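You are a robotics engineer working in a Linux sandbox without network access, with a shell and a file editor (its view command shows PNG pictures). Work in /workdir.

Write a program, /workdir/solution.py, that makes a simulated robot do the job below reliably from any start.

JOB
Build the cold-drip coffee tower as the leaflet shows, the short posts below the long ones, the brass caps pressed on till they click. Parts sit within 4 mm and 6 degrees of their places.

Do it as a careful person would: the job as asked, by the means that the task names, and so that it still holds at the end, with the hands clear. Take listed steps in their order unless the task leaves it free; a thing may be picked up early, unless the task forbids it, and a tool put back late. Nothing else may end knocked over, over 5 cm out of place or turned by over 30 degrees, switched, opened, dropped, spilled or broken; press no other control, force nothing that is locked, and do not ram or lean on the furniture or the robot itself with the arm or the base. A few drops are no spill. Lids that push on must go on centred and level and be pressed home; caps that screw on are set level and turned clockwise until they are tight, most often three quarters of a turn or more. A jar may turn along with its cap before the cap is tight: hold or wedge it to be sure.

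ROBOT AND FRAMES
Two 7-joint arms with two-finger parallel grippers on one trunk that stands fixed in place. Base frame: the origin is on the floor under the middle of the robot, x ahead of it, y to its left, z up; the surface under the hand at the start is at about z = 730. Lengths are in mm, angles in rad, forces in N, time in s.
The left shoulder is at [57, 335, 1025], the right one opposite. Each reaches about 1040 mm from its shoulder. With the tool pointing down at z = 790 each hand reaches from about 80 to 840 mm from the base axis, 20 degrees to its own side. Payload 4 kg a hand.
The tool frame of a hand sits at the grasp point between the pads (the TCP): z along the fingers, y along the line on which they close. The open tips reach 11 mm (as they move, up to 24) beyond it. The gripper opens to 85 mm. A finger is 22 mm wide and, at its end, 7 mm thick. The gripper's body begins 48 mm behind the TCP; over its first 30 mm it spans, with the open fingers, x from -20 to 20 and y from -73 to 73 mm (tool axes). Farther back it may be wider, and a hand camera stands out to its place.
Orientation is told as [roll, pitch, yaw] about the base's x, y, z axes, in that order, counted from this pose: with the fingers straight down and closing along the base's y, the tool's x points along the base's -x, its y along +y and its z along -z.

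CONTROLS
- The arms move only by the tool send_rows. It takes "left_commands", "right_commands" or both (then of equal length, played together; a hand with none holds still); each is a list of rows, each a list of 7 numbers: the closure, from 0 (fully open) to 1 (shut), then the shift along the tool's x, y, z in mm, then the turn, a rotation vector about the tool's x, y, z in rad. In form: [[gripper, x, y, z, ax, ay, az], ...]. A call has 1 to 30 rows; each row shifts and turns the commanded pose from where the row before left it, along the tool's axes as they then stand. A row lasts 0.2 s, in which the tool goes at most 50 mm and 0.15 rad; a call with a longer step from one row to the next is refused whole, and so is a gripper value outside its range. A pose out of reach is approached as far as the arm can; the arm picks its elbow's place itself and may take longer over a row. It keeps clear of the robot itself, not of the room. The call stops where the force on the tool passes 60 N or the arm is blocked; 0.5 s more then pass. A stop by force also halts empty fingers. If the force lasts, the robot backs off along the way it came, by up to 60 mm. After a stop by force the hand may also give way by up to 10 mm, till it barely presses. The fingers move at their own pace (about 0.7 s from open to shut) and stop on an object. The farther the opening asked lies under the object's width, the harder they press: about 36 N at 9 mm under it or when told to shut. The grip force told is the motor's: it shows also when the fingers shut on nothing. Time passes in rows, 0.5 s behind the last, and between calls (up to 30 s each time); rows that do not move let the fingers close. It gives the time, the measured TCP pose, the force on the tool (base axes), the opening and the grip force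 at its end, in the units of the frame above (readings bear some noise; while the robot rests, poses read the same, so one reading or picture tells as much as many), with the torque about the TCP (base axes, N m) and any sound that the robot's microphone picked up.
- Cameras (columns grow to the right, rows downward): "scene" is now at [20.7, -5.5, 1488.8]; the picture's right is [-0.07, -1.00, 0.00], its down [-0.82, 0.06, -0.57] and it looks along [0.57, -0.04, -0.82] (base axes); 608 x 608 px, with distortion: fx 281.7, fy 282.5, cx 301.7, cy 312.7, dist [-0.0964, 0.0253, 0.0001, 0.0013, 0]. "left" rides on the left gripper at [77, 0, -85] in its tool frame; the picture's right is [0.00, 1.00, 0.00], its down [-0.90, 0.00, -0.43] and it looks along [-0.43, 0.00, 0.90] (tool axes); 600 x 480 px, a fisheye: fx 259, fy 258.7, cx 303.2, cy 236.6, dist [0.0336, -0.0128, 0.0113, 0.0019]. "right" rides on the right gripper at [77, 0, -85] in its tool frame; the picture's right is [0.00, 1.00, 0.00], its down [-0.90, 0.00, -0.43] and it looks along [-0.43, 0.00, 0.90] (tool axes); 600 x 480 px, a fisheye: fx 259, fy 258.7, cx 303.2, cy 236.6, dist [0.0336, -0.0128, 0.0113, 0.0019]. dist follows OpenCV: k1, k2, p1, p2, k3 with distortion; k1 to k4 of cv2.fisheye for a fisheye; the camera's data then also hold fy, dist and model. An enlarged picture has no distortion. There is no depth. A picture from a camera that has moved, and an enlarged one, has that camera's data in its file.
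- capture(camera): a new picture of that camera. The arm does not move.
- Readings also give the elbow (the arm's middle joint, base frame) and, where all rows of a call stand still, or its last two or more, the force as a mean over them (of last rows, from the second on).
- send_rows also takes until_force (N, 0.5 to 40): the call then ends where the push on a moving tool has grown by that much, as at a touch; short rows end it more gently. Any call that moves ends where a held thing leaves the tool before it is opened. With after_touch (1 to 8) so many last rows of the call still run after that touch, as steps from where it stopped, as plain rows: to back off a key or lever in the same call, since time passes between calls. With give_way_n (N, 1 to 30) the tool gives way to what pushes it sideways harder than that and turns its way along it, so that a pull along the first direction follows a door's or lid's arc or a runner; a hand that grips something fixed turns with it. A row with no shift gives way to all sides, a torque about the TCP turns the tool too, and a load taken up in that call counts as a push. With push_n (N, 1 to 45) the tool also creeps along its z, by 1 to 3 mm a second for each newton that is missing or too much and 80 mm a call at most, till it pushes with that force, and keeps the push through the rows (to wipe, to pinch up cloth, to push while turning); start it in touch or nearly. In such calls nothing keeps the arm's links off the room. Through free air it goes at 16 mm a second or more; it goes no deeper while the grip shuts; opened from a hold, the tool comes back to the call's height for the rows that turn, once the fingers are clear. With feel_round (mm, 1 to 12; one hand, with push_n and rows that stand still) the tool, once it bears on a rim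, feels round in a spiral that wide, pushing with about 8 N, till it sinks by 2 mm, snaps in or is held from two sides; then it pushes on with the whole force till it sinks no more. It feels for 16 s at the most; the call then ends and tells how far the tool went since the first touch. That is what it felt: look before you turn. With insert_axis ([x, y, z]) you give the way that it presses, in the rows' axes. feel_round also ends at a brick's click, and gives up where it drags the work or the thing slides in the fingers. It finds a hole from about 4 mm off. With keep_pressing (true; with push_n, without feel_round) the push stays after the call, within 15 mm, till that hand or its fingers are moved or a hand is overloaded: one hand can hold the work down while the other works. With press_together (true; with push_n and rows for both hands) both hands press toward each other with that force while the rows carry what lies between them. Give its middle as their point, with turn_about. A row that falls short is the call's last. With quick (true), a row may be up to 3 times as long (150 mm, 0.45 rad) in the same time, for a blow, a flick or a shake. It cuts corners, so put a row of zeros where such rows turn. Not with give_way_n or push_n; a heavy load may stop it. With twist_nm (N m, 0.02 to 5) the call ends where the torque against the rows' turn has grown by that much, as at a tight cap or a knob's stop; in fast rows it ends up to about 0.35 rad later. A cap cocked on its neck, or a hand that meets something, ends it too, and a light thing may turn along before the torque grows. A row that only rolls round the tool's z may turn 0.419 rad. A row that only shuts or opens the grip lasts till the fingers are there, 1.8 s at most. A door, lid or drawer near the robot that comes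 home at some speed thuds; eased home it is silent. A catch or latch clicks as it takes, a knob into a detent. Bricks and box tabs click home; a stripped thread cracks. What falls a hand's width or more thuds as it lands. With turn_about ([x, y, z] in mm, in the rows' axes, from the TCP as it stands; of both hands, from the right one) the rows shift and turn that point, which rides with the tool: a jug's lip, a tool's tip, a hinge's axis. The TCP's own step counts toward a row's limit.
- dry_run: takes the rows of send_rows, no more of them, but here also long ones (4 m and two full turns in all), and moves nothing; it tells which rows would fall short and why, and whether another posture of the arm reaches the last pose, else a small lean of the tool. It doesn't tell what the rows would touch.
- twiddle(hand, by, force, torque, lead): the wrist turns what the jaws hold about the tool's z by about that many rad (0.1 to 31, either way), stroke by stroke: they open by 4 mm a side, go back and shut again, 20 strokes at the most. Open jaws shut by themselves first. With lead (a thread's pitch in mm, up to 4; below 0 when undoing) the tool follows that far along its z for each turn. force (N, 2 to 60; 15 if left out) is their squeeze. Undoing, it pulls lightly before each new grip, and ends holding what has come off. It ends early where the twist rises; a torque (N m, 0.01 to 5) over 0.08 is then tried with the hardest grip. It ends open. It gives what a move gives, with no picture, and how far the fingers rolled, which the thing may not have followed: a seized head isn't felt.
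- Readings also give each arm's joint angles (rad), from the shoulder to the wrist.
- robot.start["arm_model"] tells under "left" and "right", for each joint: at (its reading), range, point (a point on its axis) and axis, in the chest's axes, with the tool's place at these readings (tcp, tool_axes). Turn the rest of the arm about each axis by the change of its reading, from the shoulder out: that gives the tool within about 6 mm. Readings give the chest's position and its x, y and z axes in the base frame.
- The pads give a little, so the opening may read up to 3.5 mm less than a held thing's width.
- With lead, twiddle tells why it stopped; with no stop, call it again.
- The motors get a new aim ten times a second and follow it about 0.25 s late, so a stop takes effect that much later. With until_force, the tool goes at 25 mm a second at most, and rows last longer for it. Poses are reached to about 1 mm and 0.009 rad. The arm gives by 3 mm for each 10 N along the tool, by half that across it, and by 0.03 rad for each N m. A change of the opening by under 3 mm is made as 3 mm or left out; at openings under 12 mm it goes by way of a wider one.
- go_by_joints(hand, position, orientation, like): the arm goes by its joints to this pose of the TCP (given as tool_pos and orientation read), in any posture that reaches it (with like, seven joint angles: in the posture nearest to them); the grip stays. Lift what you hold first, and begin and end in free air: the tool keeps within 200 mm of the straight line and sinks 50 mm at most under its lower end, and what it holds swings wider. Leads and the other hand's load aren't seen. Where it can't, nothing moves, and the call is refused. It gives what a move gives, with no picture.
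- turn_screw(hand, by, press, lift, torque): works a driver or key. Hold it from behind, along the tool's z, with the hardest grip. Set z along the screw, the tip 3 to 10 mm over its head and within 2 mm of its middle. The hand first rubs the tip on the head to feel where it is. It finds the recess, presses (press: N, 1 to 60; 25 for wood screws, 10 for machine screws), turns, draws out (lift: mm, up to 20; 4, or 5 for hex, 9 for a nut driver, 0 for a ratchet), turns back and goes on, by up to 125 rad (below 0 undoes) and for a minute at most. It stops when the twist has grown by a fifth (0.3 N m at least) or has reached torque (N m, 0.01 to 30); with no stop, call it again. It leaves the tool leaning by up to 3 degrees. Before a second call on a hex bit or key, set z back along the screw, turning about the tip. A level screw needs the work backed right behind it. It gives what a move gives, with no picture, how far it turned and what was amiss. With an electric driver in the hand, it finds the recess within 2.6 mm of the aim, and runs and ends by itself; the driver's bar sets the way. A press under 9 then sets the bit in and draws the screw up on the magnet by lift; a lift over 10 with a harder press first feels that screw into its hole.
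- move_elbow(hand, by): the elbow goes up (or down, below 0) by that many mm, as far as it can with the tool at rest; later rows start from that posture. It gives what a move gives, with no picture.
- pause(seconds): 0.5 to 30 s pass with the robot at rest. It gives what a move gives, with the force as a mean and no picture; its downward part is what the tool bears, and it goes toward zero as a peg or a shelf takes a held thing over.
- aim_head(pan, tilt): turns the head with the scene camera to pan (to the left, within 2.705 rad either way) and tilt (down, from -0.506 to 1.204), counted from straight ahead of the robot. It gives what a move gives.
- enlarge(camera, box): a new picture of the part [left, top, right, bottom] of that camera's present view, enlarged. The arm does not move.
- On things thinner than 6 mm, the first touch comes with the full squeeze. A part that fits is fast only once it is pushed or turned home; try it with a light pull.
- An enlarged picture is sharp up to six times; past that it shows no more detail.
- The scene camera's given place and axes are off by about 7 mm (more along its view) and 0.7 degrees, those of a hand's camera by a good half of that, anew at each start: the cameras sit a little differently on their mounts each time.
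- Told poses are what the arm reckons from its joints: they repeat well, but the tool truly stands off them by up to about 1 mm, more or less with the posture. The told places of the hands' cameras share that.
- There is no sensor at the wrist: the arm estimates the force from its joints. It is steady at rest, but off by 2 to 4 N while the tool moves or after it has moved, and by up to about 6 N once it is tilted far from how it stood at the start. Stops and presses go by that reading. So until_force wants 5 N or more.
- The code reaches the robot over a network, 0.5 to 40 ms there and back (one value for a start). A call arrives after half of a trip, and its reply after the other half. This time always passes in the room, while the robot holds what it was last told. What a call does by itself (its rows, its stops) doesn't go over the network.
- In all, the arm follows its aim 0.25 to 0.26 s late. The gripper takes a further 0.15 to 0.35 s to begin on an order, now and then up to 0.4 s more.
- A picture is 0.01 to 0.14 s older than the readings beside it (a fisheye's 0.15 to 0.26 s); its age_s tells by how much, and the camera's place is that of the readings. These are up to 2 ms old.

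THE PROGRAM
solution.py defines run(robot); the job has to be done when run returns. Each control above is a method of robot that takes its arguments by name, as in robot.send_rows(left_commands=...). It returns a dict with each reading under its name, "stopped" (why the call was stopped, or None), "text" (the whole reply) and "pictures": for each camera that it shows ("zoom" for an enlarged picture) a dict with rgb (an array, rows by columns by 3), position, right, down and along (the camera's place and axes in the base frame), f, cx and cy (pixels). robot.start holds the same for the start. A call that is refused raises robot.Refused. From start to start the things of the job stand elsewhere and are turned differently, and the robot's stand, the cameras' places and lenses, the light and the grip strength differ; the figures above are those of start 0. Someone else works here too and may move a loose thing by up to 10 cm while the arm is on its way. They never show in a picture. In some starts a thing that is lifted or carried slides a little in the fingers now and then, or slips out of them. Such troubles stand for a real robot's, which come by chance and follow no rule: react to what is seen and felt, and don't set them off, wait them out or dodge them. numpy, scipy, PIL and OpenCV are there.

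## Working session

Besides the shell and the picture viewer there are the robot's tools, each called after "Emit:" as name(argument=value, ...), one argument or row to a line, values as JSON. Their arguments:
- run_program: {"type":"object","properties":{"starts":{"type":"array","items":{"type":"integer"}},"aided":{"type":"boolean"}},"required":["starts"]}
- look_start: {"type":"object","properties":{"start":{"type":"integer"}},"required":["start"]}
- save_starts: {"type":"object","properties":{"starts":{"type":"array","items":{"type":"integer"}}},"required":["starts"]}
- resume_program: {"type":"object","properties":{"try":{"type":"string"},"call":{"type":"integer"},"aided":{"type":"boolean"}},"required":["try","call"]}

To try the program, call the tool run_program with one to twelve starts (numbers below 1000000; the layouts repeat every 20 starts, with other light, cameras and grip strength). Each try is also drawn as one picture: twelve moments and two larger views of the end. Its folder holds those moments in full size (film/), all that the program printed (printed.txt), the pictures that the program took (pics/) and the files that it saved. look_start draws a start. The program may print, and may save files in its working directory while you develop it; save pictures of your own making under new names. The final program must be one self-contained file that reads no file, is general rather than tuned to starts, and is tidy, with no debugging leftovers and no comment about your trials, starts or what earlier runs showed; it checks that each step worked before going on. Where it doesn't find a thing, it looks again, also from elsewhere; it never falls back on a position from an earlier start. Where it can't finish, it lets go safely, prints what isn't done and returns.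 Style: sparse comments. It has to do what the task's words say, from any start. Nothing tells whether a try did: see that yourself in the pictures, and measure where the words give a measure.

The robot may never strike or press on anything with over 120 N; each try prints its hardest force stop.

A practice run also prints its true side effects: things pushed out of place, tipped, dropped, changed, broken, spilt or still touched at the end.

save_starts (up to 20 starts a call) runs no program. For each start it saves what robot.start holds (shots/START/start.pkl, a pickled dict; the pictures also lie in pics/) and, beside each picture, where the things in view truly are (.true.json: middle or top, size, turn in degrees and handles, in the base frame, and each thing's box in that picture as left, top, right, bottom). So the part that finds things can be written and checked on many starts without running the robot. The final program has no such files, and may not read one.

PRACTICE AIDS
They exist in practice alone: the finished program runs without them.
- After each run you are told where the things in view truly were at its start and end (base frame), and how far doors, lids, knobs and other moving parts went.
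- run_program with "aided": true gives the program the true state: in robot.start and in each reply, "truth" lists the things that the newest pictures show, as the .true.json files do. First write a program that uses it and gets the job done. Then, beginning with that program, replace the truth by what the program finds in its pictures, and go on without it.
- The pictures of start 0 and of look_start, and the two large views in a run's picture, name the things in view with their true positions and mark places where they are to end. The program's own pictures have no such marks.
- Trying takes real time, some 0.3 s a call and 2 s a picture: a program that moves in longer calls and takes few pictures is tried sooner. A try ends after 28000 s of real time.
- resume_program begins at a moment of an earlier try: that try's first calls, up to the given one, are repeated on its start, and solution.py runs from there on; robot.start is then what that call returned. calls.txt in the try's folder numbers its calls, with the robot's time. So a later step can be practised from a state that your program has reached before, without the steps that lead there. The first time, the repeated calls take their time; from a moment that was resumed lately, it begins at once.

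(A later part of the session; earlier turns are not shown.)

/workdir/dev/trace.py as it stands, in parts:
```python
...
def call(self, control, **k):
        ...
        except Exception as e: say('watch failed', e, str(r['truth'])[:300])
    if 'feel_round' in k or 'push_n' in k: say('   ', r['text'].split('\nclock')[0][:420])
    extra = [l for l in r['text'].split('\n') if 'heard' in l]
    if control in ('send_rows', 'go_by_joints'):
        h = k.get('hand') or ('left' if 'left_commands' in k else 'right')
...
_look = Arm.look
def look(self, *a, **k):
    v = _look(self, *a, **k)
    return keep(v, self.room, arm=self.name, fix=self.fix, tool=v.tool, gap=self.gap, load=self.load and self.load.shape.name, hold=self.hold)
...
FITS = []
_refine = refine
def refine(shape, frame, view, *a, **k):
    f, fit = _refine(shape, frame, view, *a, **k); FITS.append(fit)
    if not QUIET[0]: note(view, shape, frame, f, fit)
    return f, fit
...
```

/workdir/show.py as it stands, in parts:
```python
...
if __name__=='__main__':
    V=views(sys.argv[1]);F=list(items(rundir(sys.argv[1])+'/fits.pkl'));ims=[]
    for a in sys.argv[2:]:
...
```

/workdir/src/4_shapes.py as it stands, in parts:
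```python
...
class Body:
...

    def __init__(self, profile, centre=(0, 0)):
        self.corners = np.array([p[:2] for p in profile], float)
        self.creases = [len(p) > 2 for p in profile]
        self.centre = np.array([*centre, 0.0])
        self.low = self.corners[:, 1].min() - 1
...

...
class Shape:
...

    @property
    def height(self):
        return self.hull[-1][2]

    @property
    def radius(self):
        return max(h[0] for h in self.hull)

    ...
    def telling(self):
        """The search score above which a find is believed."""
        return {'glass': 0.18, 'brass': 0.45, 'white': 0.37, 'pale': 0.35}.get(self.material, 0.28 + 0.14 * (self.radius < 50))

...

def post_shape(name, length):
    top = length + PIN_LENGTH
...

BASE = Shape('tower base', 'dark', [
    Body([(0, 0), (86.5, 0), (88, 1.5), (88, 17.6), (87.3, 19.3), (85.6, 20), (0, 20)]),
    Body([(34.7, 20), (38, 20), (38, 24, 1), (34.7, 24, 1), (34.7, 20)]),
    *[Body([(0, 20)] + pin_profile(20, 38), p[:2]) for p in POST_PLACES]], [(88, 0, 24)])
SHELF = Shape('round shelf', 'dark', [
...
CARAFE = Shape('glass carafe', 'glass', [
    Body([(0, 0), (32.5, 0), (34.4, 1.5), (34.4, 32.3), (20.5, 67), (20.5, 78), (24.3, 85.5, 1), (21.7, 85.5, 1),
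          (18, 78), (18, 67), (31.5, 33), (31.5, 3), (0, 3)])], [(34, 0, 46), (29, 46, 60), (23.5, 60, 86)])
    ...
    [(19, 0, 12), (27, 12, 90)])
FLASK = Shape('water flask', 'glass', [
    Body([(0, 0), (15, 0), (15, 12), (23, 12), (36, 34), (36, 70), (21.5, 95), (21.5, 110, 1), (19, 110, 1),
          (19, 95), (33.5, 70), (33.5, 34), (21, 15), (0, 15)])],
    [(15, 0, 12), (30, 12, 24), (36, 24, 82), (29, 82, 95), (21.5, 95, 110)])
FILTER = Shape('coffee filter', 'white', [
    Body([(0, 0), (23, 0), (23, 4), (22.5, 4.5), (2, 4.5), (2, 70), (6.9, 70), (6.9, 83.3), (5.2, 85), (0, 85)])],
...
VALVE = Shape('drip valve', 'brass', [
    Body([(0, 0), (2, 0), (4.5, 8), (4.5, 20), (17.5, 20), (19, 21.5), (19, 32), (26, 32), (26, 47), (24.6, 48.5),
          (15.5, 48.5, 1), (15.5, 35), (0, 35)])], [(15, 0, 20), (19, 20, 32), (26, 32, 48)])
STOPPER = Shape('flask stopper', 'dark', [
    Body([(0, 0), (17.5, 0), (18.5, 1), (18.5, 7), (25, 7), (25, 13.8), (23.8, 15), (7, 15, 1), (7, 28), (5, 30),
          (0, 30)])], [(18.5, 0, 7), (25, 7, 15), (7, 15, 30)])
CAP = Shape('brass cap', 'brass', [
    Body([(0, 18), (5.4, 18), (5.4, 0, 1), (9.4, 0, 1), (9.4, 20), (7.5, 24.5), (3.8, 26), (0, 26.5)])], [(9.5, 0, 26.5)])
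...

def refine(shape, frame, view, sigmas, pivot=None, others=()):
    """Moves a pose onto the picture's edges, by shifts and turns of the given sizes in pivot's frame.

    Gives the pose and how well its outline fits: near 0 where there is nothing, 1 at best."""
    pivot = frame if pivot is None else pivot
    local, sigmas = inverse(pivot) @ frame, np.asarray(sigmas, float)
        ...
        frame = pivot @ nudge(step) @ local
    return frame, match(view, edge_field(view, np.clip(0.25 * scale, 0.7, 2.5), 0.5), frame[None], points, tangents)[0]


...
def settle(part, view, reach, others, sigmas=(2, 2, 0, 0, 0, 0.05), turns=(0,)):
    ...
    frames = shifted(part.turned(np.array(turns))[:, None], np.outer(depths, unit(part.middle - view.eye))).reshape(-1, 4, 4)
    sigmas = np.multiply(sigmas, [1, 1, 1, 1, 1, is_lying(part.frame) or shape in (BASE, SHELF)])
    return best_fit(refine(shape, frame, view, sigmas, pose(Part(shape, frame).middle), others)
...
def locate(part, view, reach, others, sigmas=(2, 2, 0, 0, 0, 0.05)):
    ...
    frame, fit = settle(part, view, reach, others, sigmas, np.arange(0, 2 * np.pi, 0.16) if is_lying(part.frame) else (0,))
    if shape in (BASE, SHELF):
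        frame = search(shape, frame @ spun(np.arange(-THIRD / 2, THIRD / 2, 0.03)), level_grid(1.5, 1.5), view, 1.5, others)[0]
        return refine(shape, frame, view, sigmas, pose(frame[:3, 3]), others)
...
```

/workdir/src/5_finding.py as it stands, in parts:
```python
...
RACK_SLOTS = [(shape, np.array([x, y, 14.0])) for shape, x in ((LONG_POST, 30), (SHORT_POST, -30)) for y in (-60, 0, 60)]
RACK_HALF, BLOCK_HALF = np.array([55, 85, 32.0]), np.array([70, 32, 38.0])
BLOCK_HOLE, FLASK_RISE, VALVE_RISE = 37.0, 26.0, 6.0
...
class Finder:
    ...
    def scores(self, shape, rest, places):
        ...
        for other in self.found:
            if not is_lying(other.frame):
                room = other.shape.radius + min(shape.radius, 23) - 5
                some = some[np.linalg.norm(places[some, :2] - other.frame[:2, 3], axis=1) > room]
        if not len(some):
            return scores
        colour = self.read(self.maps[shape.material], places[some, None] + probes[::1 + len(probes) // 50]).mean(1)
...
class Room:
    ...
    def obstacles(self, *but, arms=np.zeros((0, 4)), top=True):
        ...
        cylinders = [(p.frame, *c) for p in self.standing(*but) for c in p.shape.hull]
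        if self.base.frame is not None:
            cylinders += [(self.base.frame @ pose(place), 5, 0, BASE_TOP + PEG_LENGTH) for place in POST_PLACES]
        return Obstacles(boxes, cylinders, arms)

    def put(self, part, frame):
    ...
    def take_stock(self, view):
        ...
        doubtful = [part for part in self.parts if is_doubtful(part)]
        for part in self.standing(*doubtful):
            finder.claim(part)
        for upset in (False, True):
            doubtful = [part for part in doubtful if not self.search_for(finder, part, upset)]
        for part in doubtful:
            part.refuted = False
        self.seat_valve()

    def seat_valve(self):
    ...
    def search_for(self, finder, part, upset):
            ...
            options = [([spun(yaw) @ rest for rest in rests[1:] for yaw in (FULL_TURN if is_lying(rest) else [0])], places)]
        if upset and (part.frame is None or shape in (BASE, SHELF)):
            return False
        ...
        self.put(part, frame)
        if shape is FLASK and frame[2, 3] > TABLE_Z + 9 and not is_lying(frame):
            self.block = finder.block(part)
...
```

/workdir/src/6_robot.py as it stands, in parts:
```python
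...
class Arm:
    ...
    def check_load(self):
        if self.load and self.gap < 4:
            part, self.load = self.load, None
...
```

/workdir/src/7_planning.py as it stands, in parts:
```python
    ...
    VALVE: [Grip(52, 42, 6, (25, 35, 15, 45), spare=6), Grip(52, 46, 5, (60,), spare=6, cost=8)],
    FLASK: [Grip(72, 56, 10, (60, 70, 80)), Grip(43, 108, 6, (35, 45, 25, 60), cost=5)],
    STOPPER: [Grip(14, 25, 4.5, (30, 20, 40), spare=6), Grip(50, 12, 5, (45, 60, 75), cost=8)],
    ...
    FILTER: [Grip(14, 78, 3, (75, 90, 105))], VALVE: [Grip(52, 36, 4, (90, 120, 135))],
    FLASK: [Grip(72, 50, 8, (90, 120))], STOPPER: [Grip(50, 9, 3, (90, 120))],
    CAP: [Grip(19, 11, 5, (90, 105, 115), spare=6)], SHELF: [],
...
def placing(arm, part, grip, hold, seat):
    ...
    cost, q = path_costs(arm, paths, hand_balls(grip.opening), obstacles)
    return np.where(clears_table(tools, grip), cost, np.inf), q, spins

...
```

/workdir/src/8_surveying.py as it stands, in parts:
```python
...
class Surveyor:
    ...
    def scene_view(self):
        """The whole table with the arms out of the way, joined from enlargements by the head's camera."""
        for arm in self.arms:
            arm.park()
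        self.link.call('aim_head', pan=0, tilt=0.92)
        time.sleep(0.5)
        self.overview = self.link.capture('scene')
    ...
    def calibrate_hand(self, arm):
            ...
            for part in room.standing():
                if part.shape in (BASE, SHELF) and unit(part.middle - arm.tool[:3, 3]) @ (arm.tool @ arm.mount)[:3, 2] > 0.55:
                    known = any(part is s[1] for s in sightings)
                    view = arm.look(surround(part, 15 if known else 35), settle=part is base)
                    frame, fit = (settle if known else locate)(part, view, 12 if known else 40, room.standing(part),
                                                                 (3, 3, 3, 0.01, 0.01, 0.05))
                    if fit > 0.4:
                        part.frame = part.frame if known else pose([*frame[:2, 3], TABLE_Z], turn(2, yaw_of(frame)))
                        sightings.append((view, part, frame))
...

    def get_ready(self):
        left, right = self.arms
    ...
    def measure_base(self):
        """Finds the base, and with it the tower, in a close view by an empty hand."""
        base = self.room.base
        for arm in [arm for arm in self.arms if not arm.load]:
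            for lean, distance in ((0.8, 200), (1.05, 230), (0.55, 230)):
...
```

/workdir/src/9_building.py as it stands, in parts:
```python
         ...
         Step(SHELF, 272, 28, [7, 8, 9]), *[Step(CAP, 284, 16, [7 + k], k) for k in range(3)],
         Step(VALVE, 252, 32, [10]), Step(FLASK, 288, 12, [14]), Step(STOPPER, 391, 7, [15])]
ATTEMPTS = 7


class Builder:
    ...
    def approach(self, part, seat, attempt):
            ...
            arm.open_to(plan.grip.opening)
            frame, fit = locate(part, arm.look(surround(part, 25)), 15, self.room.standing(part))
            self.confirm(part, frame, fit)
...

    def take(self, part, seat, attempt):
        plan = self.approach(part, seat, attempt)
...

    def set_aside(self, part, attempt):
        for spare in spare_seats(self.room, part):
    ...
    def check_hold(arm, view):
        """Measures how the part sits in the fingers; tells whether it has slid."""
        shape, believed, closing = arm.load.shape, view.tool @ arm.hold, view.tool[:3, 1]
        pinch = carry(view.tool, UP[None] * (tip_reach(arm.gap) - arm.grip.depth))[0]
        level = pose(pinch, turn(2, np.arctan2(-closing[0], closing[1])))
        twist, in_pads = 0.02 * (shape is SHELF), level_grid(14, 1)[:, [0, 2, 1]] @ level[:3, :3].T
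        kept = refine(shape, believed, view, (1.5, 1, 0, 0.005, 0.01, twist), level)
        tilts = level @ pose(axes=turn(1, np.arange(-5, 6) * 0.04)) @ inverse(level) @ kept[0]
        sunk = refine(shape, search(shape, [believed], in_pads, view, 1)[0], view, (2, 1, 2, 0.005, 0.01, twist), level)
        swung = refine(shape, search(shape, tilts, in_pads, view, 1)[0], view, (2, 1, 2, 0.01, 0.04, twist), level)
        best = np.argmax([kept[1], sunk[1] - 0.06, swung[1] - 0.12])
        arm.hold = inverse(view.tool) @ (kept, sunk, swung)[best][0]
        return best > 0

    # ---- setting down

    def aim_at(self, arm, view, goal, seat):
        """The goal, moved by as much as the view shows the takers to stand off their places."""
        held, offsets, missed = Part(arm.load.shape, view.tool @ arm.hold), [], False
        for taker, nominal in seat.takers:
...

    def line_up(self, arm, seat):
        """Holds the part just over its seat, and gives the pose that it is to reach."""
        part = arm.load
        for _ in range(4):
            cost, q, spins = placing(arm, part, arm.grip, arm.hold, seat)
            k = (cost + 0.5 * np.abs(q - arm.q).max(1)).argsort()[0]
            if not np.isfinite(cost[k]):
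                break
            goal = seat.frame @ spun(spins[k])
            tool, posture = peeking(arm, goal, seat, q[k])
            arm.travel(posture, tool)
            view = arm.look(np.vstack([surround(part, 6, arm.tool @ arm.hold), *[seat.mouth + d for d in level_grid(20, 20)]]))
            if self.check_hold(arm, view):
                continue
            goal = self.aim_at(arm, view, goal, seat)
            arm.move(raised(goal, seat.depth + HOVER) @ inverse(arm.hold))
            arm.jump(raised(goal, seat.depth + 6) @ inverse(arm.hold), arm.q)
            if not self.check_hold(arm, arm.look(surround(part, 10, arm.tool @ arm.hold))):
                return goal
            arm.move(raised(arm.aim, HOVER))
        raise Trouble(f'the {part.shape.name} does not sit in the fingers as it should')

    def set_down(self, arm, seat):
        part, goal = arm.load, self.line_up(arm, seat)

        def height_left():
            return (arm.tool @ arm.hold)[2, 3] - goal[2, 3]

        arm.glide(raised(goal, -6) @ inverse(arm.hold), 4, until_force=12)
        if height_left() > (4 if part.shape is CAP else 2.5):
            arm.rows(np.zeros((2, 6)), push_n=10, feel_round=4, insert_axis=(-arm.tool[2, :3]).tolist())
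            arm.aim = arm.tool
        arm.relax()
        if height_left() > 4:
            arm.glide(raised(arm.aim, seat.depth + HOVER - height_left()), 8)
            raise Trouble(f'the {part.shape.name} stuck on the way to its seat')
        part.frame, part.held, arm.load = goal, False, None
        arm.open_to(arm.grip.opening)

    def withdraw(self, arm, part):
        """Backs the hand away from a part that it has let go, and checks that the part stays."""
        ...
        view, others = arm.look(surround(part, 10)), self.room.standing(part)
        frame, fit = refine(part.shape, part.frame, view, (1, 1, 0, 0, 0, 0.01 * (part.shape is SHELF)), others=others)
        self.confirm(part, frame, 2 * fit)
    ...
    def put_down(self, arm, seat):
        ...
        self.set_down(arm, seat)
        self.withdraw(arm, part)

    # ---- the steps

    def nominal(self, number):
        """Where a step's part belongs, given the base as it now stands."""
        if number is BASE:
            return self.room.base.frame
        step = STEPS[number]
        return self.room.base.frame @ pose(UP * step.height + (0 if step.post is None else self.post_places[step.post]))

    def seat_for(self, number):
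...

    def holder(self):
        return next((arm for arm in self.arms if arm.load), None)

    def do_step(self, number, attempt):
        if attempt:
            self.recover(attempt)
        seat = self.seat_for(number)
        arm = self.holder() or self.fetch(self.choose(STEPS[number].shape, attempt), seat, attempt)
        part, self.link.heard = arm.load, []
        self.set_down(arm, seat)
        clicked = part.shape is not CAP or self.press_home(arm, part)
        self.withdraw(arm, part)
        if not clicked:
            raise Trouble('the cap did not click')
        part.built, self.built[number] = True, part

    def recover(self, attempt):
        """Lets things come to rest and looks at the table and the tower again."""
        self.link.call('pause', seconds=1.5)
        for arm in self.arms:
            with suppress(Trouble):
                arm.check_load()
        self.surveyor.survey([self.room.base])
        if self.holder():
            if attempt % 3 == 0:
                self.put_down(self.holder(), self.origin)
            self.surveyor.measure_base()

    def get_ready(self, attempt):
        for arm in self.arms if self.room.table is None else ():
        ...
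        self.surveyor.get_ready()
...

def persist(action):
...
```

View /workdir/my/a.png

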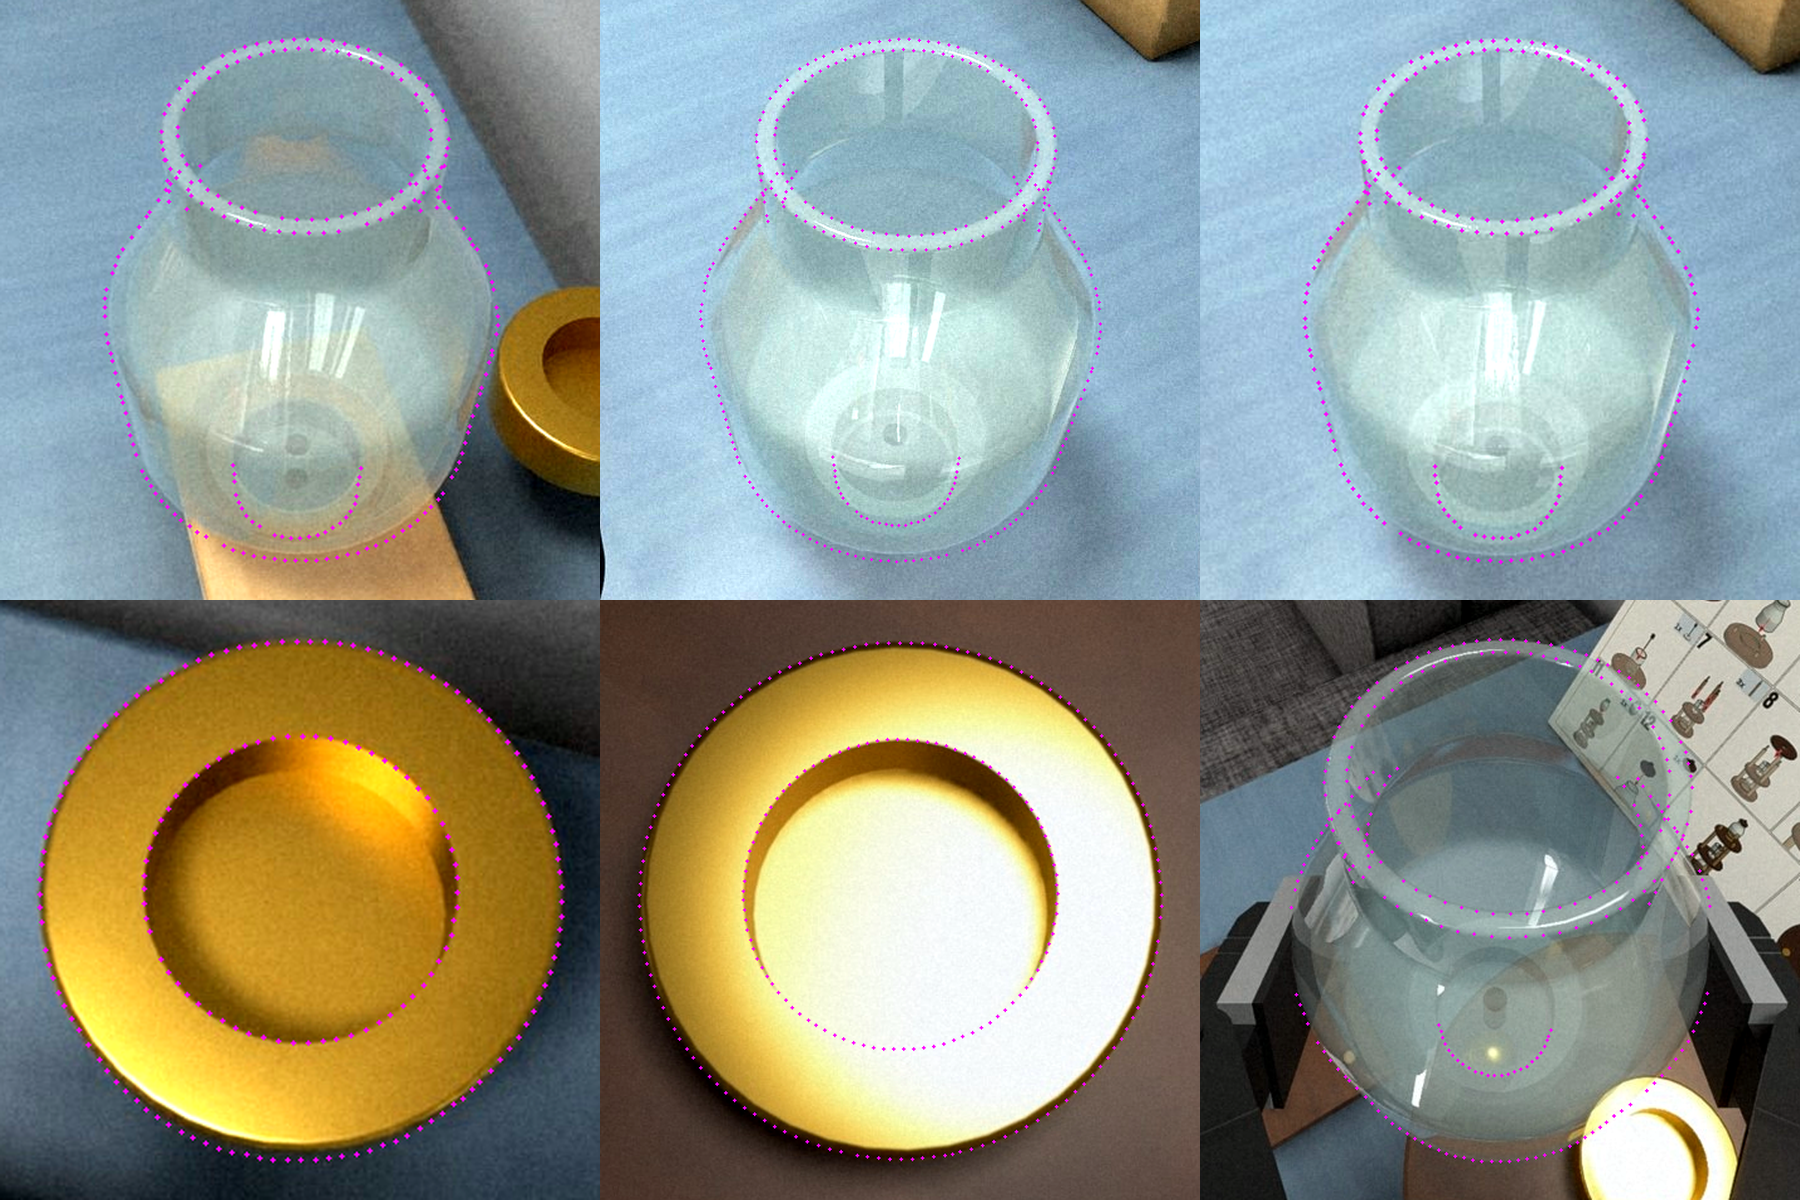

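```bash
cd /workdir && cat > prof2.py <<'E'
from prof import *
cv2.setNumThreads(1)
M['water flask']=(dict(R=35.5,h0=37,h1=69,rn=21.3,h2=93,H=110,ri=18.7,rs=14.8,rb=21,hb=12),lambda R,h0,h1,rn,h2,H,ri,rs,rb,hb:[(0,0),(rs,0),(rs,hb),(rb,hb),(R,h0),(R,h1),(rn,h2),(rn,H,1),(ri,H,1),(ri,h2),(R-2.5,h1),(R-2.5,h0),(19,15),(0,15)])
M['glass carafe']=(dict(R=34.4,h1=32.3,rn=20.5,h2=67,h3=78,rl=24.3,H=85.5,t=2.6,tn=2.5),M['glass carafe'][1])
J={'water flask':[('014_start35',(387,389,404,433,435,451)),('014_start22',(469,471,487))],'drip valve':[('014_start35',(410,412,417,428)),('014_start22',(447,449,465))],
'flask stopper':[('014_start35',(455,457,462,472)),('014_start22',(491,493,498))],'glass carafe':[('014_start22',(54,56,91)),('014_start35',(73,)),('014_start21',(78,)),('010',(60,63,74))]}
for k in sys.argv[1:]:
    k=[j for j in J if k in j][0];tune(k,gather(J[k]))
E
(timeout 550 python3 prof2.py water stopper > /tmp/a & timeout 550 python3 prof2.py valve carafe > /tmp/b; wait); cat /tmp/a /tmp/b
```

```text
water flask [0.78600258 0.54815462]
   [0.89249243 0.60359763] {'R': 35.5, 'h0': 35.6, 'h1': 69, 'rn': 21.55, 'h2': 96.6, 'H': 110, 'ri': 18.95, 'rs': 14.8, 'rb': 21, 'hb': 11.4}
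flask stopper [1.26840016 0.86776128]
   [1.30332152 0.88042994] {'R': 25, 'h0': 7, 'h1': 13.8, 'c': 0.6, 'rk': 7, 'H': 31.2, 'ck': 2}
drip valve [1.28447912 0.89328208]
   [1.31128053 0.89377224] {'R': 26, 'H': 48, 'c': 0.6, 'ri': 15.6, 'f': 32.5}
glass carafe [0.94590857 0.65400343]
   [0.96374242 0.66040465] {'R': 34.4, 'h1': 32.8, 'rn': 20.5, 'h2': 67, 'h3': 78, 'rl': 24.3, 'H': 85.0, 't': 2.6, 'tn': 2.5}
```

```bash
cd /workdir && for s in 21 22 35; do grep -E "^    (hold|SLID)" runs/014_start$s/log.txt | grep -v "brass cap" | python3 -c "
import sys,re,numpy as np
o=[]
for l in sys.stdin:
    m=re.search(r'ERR \[(.*)\] tilt (\d+)/(\d+)',l)
    if not m: continue
    e=np.array(m[1].split(),float)
    if np.abs(e).max()>2.2 or abs(int(m[2])-int(m[3]))>1: o.append('%s %s %s %s/%s'%(l.split()[1],l.split()[3],e,m[2],m[3]))
print(o)"; done; grep -E "^    hold 4[34]" runs/014_start35/log.txt | cut -c1-170
```

```text
['94 post [-2.8  1.1  0.3] 1/0', '111 post [-0.4  1.4 -3.5] 0/1']
[]
[]
    hold 438 water flask [ 541.7 -182.9  730. ] moved [ 1.6 -0.4  0. ] rot [-0.1 -0.8 -0. ] 0.50 0.53 0.53 ERR [-0.1  1.2 -0. ] tilt 0/1
    hold 440 water flask [ 541.9 -182.5  790.1] moved [-0.1 -0.  -0. ] rot [-0.   0.1 -0. ] 0.50 0.54 0.54 ERR [-0.8  1.7  0.1] tilt 0/1
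    hold 443 water flask [ 656.3   63.2 1091.5] moved [ 0.4 -0.3  0. ] rot [-0.1 -0.2  0. ] 0.47 0.50 0.50 ERR [ 0.2 -0.7 -0.5] tilt 1/0
    hold 446 water flask [ 686.9    8.5 1036.5] moved [-0.3 -0.1 -0. ] rot [-0.   0.2 -0. ] 0.46 0.48 0.48 ERR [-0.9 -1.5 -0.5] tilt 1/0
```

```bash
cd /workdir && python3 - <<'E'
def edit(p,pairs):
    s=open(p).read()
    for a,b in pairs:
        if isinstance(a,tuple):
            i=s.index(a[0]);j=s.index(a[1],i) if a[1] else len(s);s=s[:i]+b+s[j:]
        else:
            assert a in s,(p,a);s=s.replace(a,b)
    open(p,'w').write(s)
open('ed.py','w').write('''def edit(p,pairs):
    s=open(p).read()
    for a,b in pairs:
        if isinstance(a,tuple):
            i=s.index(a[0]);j=s.index(a[1],i) if a[1] else len(s);s=s[:i]+b+s[j:]
        else:
            assert a in s,(p,a);s=s.replace(a,b)
    open(p,'w').write(s)
''')
edit('src/4_shapes.py',[
('''    def __init__(self, profile, centre=(0, 0)):''','''    def __init__(self, profile, centre=(0, 0, 0)):'''),
("self.centre = np.array([*centre, 0.0])","self.centre = np.array(centre, float)"),
("pin_profile(20, 38), p[:2])","pin_profile(20, 38), p)"),
(("FLASK = Shape","FILTER = Shape"),'''FLASK = Shape('water flask', 'glass', [
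    Body([(0, 0), (14.8, 0), (14.8, 11.7), (21, 11.7), (35.5, 35.6), (35.5, 69), (21.5, 96.5), (21.5, 110, 1),
          (19, 110, 1), (19, 96.5), (33, 69), (33, 35.6), (19, 15), (0, 15)])],
    [(15, 0, 12), (30, 12, 24), (36, 24, 82), (29, 82, 95), (21.5, 95, 110)])
'''),
("(26, 47), (24.6, 48.5),\n          (15.5, 48.5, 1), (15.5, 35)","(26, 47.4), (25.4, 48),\n          (15.6, 48, 1), (15.6, 35)"),
(("STOPPER = Shape","CAP = Shape"),'''STOPPER = Shape('flask stopper', 'dark', [
    Body([(0, 0), (17.5, 0), (18.5, 1), (18.5, 8), (25, 8), (25, 13.4), (24.4, 14), (7, 14, 1), (7, 28.5), (5, 30.5),
          (0, 30.5)])], [(18.5, 0, 8), (25, 8, 14), (7, 14, 30)])
'''),
("(34.4, 32.3), (20.5, 67), (20.5, 78), (24.3, 85.5, 1), (21.7, 85.5, 1)","(34.4, 32.8), (20.5, 67), (20.5, 78), (24.3, 85.3, 1), (21.7, 85.3, 1)"),
('''    return frame, match(view, edge_field(view, np.clip(0.25 * scale, 0.7, 2.5), 0.5), frame[None], points, tangents)[0]
''','''    return rate(shape, frame, view, others)
'''),
('''def refine(shape, frame, view, sigmas, pivot=None, others=()):
    """Moves a pose onto the picture's edges, by shifts and turns of the given sizes in pivot's frame.

    Gives the pose and how well its outline fits: near 0 where there is nothing, 1 at best."""
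''','''def rate(shape, frame, view, others=()):
    """A pose and how well its outline fits a close view: near 0 where there is nothing, 1 at best."""
    points, tangents = outline(shape, frame, view, others)
    if len(points) < 8:
        return frame, 0.0
    sharp = np.clip(0.25 * view.scale(carry(frame, points).mean(0)), 0.7, 2.5)
    return frame, match(view, edge_field(view, sharp, 0.5), frame[None], points, tangents)[0]


def refine(shape, frame, view, sigmas, pivot=None, others=()):
    """Moves a pose onto the picture's edges, by shifts and turns of the given sizes in pivot's frame, and rates it."""
'''),
('''    @property
    def telling(self):''','''    @property
    def flat(self):
        """Whether it is a plate with three post places."""
        return self.radius > 50

    @property
    def telling(self):'''),
("0.28 + 0.14 * (self.radius < 50))","0.28 if self.flat else 0.42)"),
("is_lying(part.frame) or shape in (BASE, SHELF)])","is_lying(part.frame) or shape.flat])"),
("    if shape in (BASE, SHELF):\n        frame = search","    if shape.flat:\n        frame = search"),
])
edit('src/5_finding.py',[
("RACK_HALF, BLOCK_HALF = np.array([55, 85, 32.0])","RACK_HALF, BLOCK_HALF = np.array([55, 85, 14.0])"),
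('''            if not is_lying(other.frame):
                room = other.shape.radius + min(shape.radius, 23) - 5
                some = some[np.linalg.norm(places[some, :2] - other.frame[:2, 3], axis=1) > room]
''','''            if not is_lying(other.frame):
                room = other.shape.radius + min(shape.radius, 23) - 5
                some = some[(np.linalg.norm(places[some, :2] - other.frame[:2, 3], axis=1) > room)
                            | (np.abs(places[some, 2] - other.middle[2]) > other.shape.height / 2 + 30)]
'''),
('''        if self.base.frame is not None:
            cylinders += [(self.base.frame @ pose(place), 5, 0, BASE_TOP + PEG_LENGTH) for place in POST_PLACES]
        return Obstacles(boxes, cylinders, arms)
''','''        pegs = [] if self.base.frame is None else [self.base.frame @ pose(place + BASE_TOP * UP) for place in POST_PLACES]
        pegs += [] if self.rack is None else [self.rack @ pose(slot) for _, slot in RACK_SLOTS]
        return Obstacles(boxes, cylinders + [(peg, 5, 0, PEG_LENGTH) for peg in pegs], arms)

    def tops(self):
        """The places on the base, the shelves and the rack where a dropped part may lie."""
        disc = level_grid(85, Finder.STEP)
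        tops = [carry(p.frame, disc + UP * (BASE_TOP if p is self.base else SHELF_THICKNESS)) for p in self.standing() if p.shape.flat]
        if self.rack is not None:
            board = level_grid(102, Finder.STEP)
            tops.append(carry(self.rack, board[within(pose(), RACK_HALF, board)] + UP * RACK_HALF[2]))
        return np.vstack([np.zeros((0, 3)), *tops])

    def tower(self):
        """The base and the short posts on it as one part."""
        posts = [Body(post_profile(100), carry(inverse(self.base.frame), p.frame[None, :3, 3])[0])
                 for p in self.posts if p.built and p.shape is SHORT_POST]
        hull = [(BASE.radius, 0, 120)] if posts else BASE.hull
        return Part(replace(BASE, bodies=BASE.bodies + posts, hull=hull), self.base.frame)
'''),
('''        for part in self.standing(*doubtful):
            finder.claim(part)
        for upset in (False, True):
            doubtful = [part for part in doubtful if not self.search_for(finder, part, upset)]
        for part in doubtful:
            part.refuted = False
        self.seat_valve()
''','''        missing = self.search_all(finder, doubtful, self.standing(*doubtful))
        dropped = [part for part in missing if part.taken]
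        if dropped:
            finder = Finder(view, self.table)
            finder.places = self.tops()
            self.search_all(finder, dropped, [p for p in self.standing(*missing) if not p.shape.flat])
        for part in missing:
            part.refuted = False
        self.seat_valve()

    def search_all(self, finder, wanted, known):
        """Searches among the known parts for the wanted ones, and gives those still missing."""
        for part in known:
            finder.claim(part)
        for upset in (False, True):
            wanted = [part for part in wanted if not self.search_for(finder, part, upset)]
        return wanted
'''),
("if upset and (part.frame is None or shape in (BASE, SHELF)):","if upset and (part.frame is None or shape.flat):"),
("        if shape in (BASE, SHELF):\n            frame = search","        if shape.flat:\n            frame = search"),
("if shape is FLASK and frame[2, 3] > TABLE_Z + 9 and not is_lying(frame):","if shape is FLASK and not part.taken and frame[2, 3] > TABLE_Z + 9 and not is_lying(frame):"),
])
edit('src/4_shapes.py',[
(("def post_shape","BASE = Shape"),'''def post_profile(length):
    return [(0, 0), (9, 0), (10, 1), (10, length - 0.4), (9.8, length, 1)] + pin_profile(length, length + PIN_LENGTH)


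def post_shape(name, length):
    return Shape(name, 'pale', [Body(post_profile(length))], [(10, 0, length), (5, length, length + PIN_LENGTH)])


'''),])
edit('src/6_robot.py',[
("        if self.load and self.gap < 4:","        if self.load and (self.gap < 4 or 'left the tool' in str(self.link.now.get('stopped'))):"),
])
edit('src/7_planning.py',[
("    return np.where(clears_table(tools, grip), cost, np.inf), q, spins","    return np.where(clears_table(raised(tools, 2), grip), cost, np.inf), q, spins"),
("Grip(72, 56, 10,","Grip(71, 56, 10,"),("Grip(72, 50, 8,","Grip(71, 50, 8,"),
])
edit('src/8_surveying.py',[
("if part.shape in (BASE, SHELF) and unit","if part.shape.flat and unit"),
("(part, view, 12 if known else 40,","(part, view, 15 if known else 40,"),
("                    if fit > 0.4:\n                        part.frame = part.frame","                    if fit > 0.6:\n                        part.frame = part.frame"),
(("        base = self.room.base\n        for arm in [arm",None),'''        base, tower = self.room.base, self.room.tower()
        others = [p for p in self.room.standing(base) if not (p.built and p.shape is SHORT_POST)]
        for arm in [arm for arm in self.arms if not arm.load]:
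            for lean, distance in ((0.8, 200), (1.05, 230), (0.55, 230)):
                if self.face(arm, base.frame[:3, 3] + 40 * UP, 0, lean, 1, distance):
                    frame, fit = locate(tower, arm.look(surround(tower, 35)), 30, others)
                    if fit > 0.5:
                        return self.room.put(base, frame)
        raise Trouble('the base is not where it was')


'''),
])
edit('src/9_building.py',[
("Step(STOPPER, 391, 7, [15])]\nATTEMPTS = 7\n","""Step(STOPPER, 390, 8, [15])]
ATTEMPTS = 8
# Where a part that sticks is tried next: ahead of the hand and to its left.
PROBES = [(0, 0), (2, 0), (-2, 0), (0, 2), (0, -2), (4, 0), (-4, 0), (2.5, 2.5), (2.5, -2.5), (-2.5, 2.5), (-2.5, -2.5)]
"""),
("arm.look(surround(part, 25)), 15,","arm.look(surround(part, 25)), 20,"),
(("    def take(self","    def set_aside"),'''    def take(self, part, plan):
        """Grips the part before the hand and lifts it."""
        arm, grip = plan.arm, plan.grip
        try:
            arm.move(backed(part.frame @ plan.on_part, 25))
            self.confirm(part, *settle(part, arm.look(surround(part, 8)), 3, self.room.standing(part)))
            if not arm.glide(part.frame @ plan.on_part, 6, until_force=8):
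                raise Trouble(f'the hand met something on its way to the {part.shape.name}')
            arm.open_to(0)
            view = arm.look(surround(part, 8))
            if abs(arm.gap - grip.width) > 6:
                raise Trouble(f'the fingers did not close on the {part.shape.name}')
            gripped = inverse(view.tool) @ settle(part, view, 3, [], (1.5, 1.5, 0, 0.005, 0.005, 0.03), (-0.04, 0, 0.04))[0]
            arm.load, arm.grip, arm.hold = part, grip, gripped
            part.held, part.taken, self.origin = True, True, table_seat(part.frame)
            arm.move(raised(arm.aim, LIFT), 8)
            self.check_hold(arm, arm.look(surround(part, 12, arm.tool @ arm.hold)))
        except Trouble:
            if not arm.load:
                arm.open_to(grip.opening)
                arm.glide(backed(arm.aim, LEAVE_BACK))
            raise

    def fetch(self, part, seat, attempt, may_clear=True):
        """Takes a part for its seat, unless it is on it; if need be, moves a neighbour or turns the part round first."""
        for _ in range(4):
            try:
                plan = self.approach(part, seat, attempt)
            except Cornered:
                if not may_clear:
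                    raise
                self.set_aside(blocking(self.arms, part, seat), attempt)
                continue
            if seat.takers and np.linalg.norm((part.frame - seat.frame)[:3, 3]) < 4:
                return plan.arm
            self.take(part, plan)
            if plan.seat is seat:
                return plan.arm
            self.put_down(plan.arm, plan.seat)
        raise Trouble(f'the {part.shape.name} cannot be taken so that it goes on its seat')

'''),
(("        shape, believed, closing","    # ---- setting down"),'''        shape, believed, closing = arm.load.shape, view.tool @ arm.hold, view.tool[:3, 1]
        pinch = carry(view.tool, UP[None] * (tip_reach(arm.gap) - arm.grip.depth))[0]
        level = pose(pinch, turn(2, np.arctan2(-closing[0], closing[1])))
        in_pads, twist = level_grid(14, 1)[:, [0, 2, 1]] @ level[:3, :3].T, 0.02 * shape.flat
        tilts = level @ pose(axes=turn(1, np.arange(-6, 7) * 0.04)) @ inverse(level) @ believed
        slides = [([believed], np.outer(np.arange(15), -UP), (0, 0.5, 2, 0, 0, 0), 0.05),
                  ([believed], in_pads, (2, 0.5, 2, 0.005, 0.01, twist), 0.1),
                  (tilts, in_pads, (2, 0.5, 2, 0.01, 0.04, twist), 0.15)]
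        fits = [rate(shape, believed, view)]
        for frames, shifts, sigmas, doubt in slides:
            frame, fit = refine(shape, search(shape, frames, shifts, view, 1)[0], view, sigmas, level)
            fits.append((frame, fit - doubt))
        frame = best_fit(fits)[0]
        arm.hold = inverse(view.tool) @ frame
        return np.abs(carry(frame - believed, shape.balls()[:, :3])).max() > 2

'''),
(("    def line_up","    def withdraw"),'''    def line_up(self, arm, seat):
        """Holds the part just over its seat; gives the pose that it is to reach and by how much the arm misses its aim."""
        part = arm.load
        for _ in range(4):
            cost, q, spins = placing(arm, part, arm.grip, arm.hold, seat)
            k = (cost + 0.5 * np.abs(q - arm.q).max(1)).argmin()
            if not np.isfinite(cost[k]):
                break
            goal = seat.frame @ spun(spins[k])
            tool, posture = peeking(arm, goal, seat, q[k])
            arm.travel(posture, tool)
            view = arm.look(np.vstack([surround(part, 6, arm.tool @ arm.hold), *[seat.mouth + d for d in level_grid(20, 20)]]))
            if self.check_hold(arm, view):
                continue
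            goal = self.aim_at(arm, view, goal, seat)
            arm.move(raised(goal, seat.depth + HOVER) @ inverse(arm.hold))
            arm.jump(raised(goal, seat.depth + 8) @ inverse(arm.hold), arm.q)
            view = arm.look(surround(part, 10, arm.tool @ arm.hold))
            if not self.check_hold(arm, view):
                return goal, (view.tool @ arm.hold - goal)[:3, 3] * [1, 1, 0]
            arm.move(raised(arm.aim, HOVER))
        raise Trouble(f'the {part.shape.name} does not sit in the fingers as it should')

    def set_down(self, arm, seat):
        """Lowers the held part onto its seat, trying again a little to the side where it sticks, and lets go."""
        part, (goal, miss) = arm.load, self.line_up(arm, seat)
        heading = turn(2, np.arctan2(arm.aim[1, 2], arm.aim[0, 2]))
        for probe in PROBES:
            tool = shifted(goal, heading @ [*probe, 0] - 0.7 * miss) @ inverse(arm.hold)
            arm.jump(raised(tool, seat.depth + 4), arm.q)
            arm.glide(raised(tool, -6), 4, until_force=12)
            arm.relax()
            height_left = (arm.tool @ arm.hold - goal)[2, 3]
            if height_left < min(4, 0.6 * seat.depth):
                part.frame, part.held, arm.load = goal, False, None
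                return arm.open_to(arm.grip.opening)
            arm.glide(raised(arm.aim, seat.depth + 10 - height_left), 8)
        raise Trouble(f'the {part.shape.name} stuck on the way to its seat')

'''),
("(1, 1, 0, 0, 0, 0.01 * (part.shape is SHELF))","(1, 1, 0, 0, 0, 0.01 * part.shape.flat)"),
('''        self.withdraw(arm, part)

    # ---- the steps''','''        self.withdraw(arm, part)

    def put_back(self):
        """Sets what a hand holds where it came from, or else on a free spot of the table."""
        for arm in self.arms:
            for seat in [self.origin, *spare_seats(self.room, arm.load)] if arm.load else ():
                with suppress(Trouble):
                    if arm.load:
                        self.put_down(arm, seat)

    # ---- the steps'''),
(("    def holder","    def get_ready"),'''    def do_step(self, number, attempt):
        if attempt:
            self.recover()
        seat, holder = self.seat_for(number), next((arm for arm in self.arms if arm.load), None)
        part = holder.load if holder else self.choose(STEPS[number].shape, attempt)
        arm = holder or self.fetch(part, seat, attempt)
        try:
            if arm.load:
                self.link.heard = []
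                self.set_down(arm, seat)
            clicked = part.shape is not CAP or self.press_home(arm, part)
            self.withdraw(arm, part)
        except Trouble:
            if part.lost and apart(part.frame, seat.frame) < 15:
                self.room.put(part, seat.frame)
            raise
        if not clicked:
            raise Trouble('the cap did not click')
        part.built, self.built[number] = True, part

    def recover(self):
        """Lets things come to rest, frees the hands and looks at the table and the tower again."""
        self.link.call('pause', seconds=1.5)
        base, was_holding = self.room.base.frame, any(arm.load for arm in self.arms)
        self.put_back()
        self.surveyor.survey([self.room.base])
        if was_holding or self.room.base.frame is not base:
            self.surveyor.measure_base()

'''),
(("        for arm in self.arms:\n            with suppress(Trouble):\n                if arm.load:\n                    self.put_down(arm, self.origin)","def persist"),'''        self.put_back()
        for arm in self.arms:
            with suppress(Trouble):
                arm.park()


'''),
])
edit('dev/trace.py',[
("    if 'feel_round' in k or 'push_n' in k: say('   ', r['text'].split('\\nclock')[0][:420])\n",""),
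("_refine = refine\n","_rate = rate\ndef rate(*a):\n    r = _rate(*a); FITS.append(r[1]); return r\n_refine = refine\n"),
("*a, **k); FITS.append(fit)\n","*a, **k)\n"),
])
E
./build.sh && cat > t15.py <<'E'
"""replays check_hold on logged held views"""
from show import *
import re,time,solution as S
from types import SimpleNamespace as NS
cv2.setNumThreads(1)
FITS=[];_r=S.rate
def rate(*a): r=_r(*a);FITS.append(round(float(r[1]),2));return r
S.rate=rate
for r in sys.argv[1:]:
  V=views(r);F=list(items(rundir(r)+'/fits.pkl'));L=[l for l in open(rundir(r)+'/log.txt') if re.match(r'    (fit|locate|settle|hold|SLID) ',l)];hold=None;t0=time.time();k=0
  for l,f in zip(L,F):
    if l.split()[0] not in('hold','SLID'): continue
    n=f[0][0];d=V[n];v=view(d);sh=SH[f[1]];FITS.clear();k+=1
    if not d['load']:
        new,fit=settle(Part(sh,f[2]),v,3,[],(1.5,1.5,0,.005,.005,.03),(-.04,0,.04));hold=inverse(v.tool)@new;slid=0;mv=(new-f[2])[:3,3]
    else:
        arm=NS(load=Part(sh,None),hold=hold,gap=d['gap'],grip=min(GRIPS[sh],key=lambda g:abs(g.width-d['gap'])));slid=Builder.check_hold(arm,v);mv=(v.tool@(arm.hold-hold))[:3,3];hold=arm.hold;new=v.tool@hold
    df=(new-f[3])[:3,3]
    if slid or (d['load'] and np.abs(mv).max()>.01) or np.abs(df).max()>1: print('  ',r,n,sh.name,'first' if not d['load'] else 'SLID' if slid else '','moved',mv.round(1),'vs old',df.round(1),FITS,l[l.find('ERR'):].strip())
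  print(r,k,'%.0fs'%(time.time()-t0),flush=True)
E
(python3 t15.py 014_start21 014_start24 > /tmp/a & python3 t15.py 014_start22 014_start35 > /tmp/b; wait); cat /tmp/a /tmp/b | cut -c1-200
```

```text
   014_start21 111 short post first moved [0.  1.2 0. ] vs old [0.2 0.3 3.5] [0.7, 0.48, 0.69] ERR [-0.4  1.4 -3.5] tilt 0/1
   014_start21 113 short post  moved [-0. -0. -0.] vs old [-0.2 -0.2 -1.6] [0.67, 0.66, 0.69, 0.69] ERR [-1.4  1.8  1.1] tilt 0/0
   014_start21 116 short post  moved [ 0. -0.  0.] vs old [-0.3 -0.  -1.6] [0.72, 0.74, 0.78, 0.78] ERR [0.  2.  1.1] tilt 0/0
   014_start21 119 short post  moved [-0.  0.  0.] vs old [-0.3 -0.  -1.6] [0.71, 0.73, 0.8, 0.8] ERR [-0.3  1.9  1.3] tilt 0/0
   014_start21 133 short post first moved [0.4 0.6 0. ] vs old [-0.2 -0.1 -1.3] [0.71, 0.43, 0.71] ERR [-0.1  2.1  1.3] tilt 1/1
   014_start21 135 short post  moved [ 0.  0. -0.] vs old [-0.1 -0.2 -1.3] [0.7, 0.69, 0.75, 0.75] ERR [-1.2  2.   1.3] tilt 1/1
   014_start21 139 short post  moved [-0.2  0.1  0.1] vs old [-0.2  0.4 -1.2] [0.72, 0.78, 0.78, 0.78] ERR [-0.4  0.7  0.9] tilt 0/0
   014_start21 142 short post  moved [-0. -0.  0.] vs old [-0.3  0.3 -1.2] [0.76, 0.78, 0.79, 0.79] ERR [-0.1 -0.   1. ] tilt 0/0
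   014_start21 156 round shelf first moved [-2.1  1.7  0. ] vs old [-2.2  1.  -0.7] [0.65, 0.65, 0.61] ERR [-0.3 -0.   0.7] tilt 0/1
   014_start21 158 round shelf  moved [0. 0. 0.] vs old [-2.9  0.7 -1. ] [0.57, 0.58, 0.57, 0.57] ERR [0.6 0.  0.8] tilt 0/1
   014_start21 161 round shelf SLID moved [ 0.9 -0.4  1.2] vs old [-1.9 -0.8 -0. ] [0.55, 0.59, 0.7, 0.66] ERR [-1.   0.7  1.4] tilt 1/0
   014_start21 164 round shelf  moved [0.6 0.3 0.3] vs old [-1.4 -0.6  0.3] [0.69, 0.77, 0.77, 0.74] ERR [-0.6  0.7  1.5] tilt 1/0
   014_start21 240 long post first moved [-0.4 -0.1  0. ] vs old [ 0.   0.3 -1.6] [0.71, 0.65, 0.52] ERR [-0.3  0.8  1.6] tilt 1/1
   014_start21 242 long post  moved [-0. -0.  0.] vs old [-0.1  0.4 -1.6] [0.75, 0.75, 0.83, 0.83] ERR [ 0.4 -0.1  1.4] tilt 0/1
   014_start21 245 long post  moved [-0.  0. -0.] vs old [-0.3  0.1 -1.6] [0.78, 0.79, 0.83, 0.83] ERR [-0.7  0.1  1.4] tilt 0/0
   014_start21 248 long post  moved [0. 0. 0.] vs old [-0.3  0.  -1.6] [0.72, 0.73, 0.79, 0.78] ERR [-0.5  0.8  2. ] tilt 0/0
   014_start21 262 long post first moved [-0.5  0.4  0. ] vs old [ 0.   0.3 -1.8] [0.74, 0.73, 0.73] ERR [0.1 0.8 1.8] tilt 1/1
   014_start21 264 long post  moved [ 0. -0.  0.] vs old [-0.1  0.5 -1.8] [0.76, 0.76, 0.8, 0.8] ERR [0.3 0.2 2.1] tilt 0/1
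   014_start21 267 long post  moved [-0. -0.  0.] vs old [-0.1  0.3 -1.8] [0.8, 0.8, 0.84, 0.84] ERR [0.2 0.2 1.8] tilt 1/0
   014_start21 270 long post  moved [ 0. -0.  0.] vs old [-0.2  0.3 -1.8] [0.77, 0.78, 0.84, 0.83] ERR [-0.7  0.4  1.8] tilt 0/0
   014_start21 460 brass cap SLID moved [-0.4 -2.2 -3.9] vs old [-0.3 -1.4 -3.8] [0.6, 0.46, 0.76, 0.78] ERR [-1.2 -1.1 -3.1] tilt 3/1
   014_start21 463 brass cap  moved [ 0. -0. -0.] vs old [-0.3 -1.3 -3.8] [0.77, 0.77, 0.77, 0.53] ERR [-1.1 -1.  -3.3] tilt 2/1
014_start21 56 23s
   014_start24 58 glass carafe first moved [0.3 0.3 0. ] vs old [0.2 0.4 2.2] [0.47, 0.48, 0.42] ERR [-0.8 -0.8 -2.2] tilt 0/0
   014_start24 60 glass carafe SLID moved [-0.1 -0.4 -2. ] vs old [ 0.2 -0.1  0.2] [0.49, 0.53, 0.64, 0.64] ERR [-1.  -0.3 -2.4] tilt 0/0
   014_start24 128 short post  moved [0.1 0.1 0.1] vs old [0.2 0.3 0.1] [0.71, 0.76, 0.8, 0.8] ERR [-1.  -1.   0.8] tilt 0/0
014_start24 12 6s
   014_start22 482 water flask  moved [-0.  0.  0.] vs old [-0.4 -1.8 -0. ] [0.54, 0.54, 0.55, 0.56] ERR [0.7 0.5 0.6] tilt 0/1
014_start22 73 31s
   014_start35 438 water flask first moved [ 0.6 -0.1  0. ] vs old [-1.   0.3 -0. ] [0.6, 0.59, 0.41] ERR [-0.1  1.2 -0. ] tilt 0/1
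014_start35 72 34s
```

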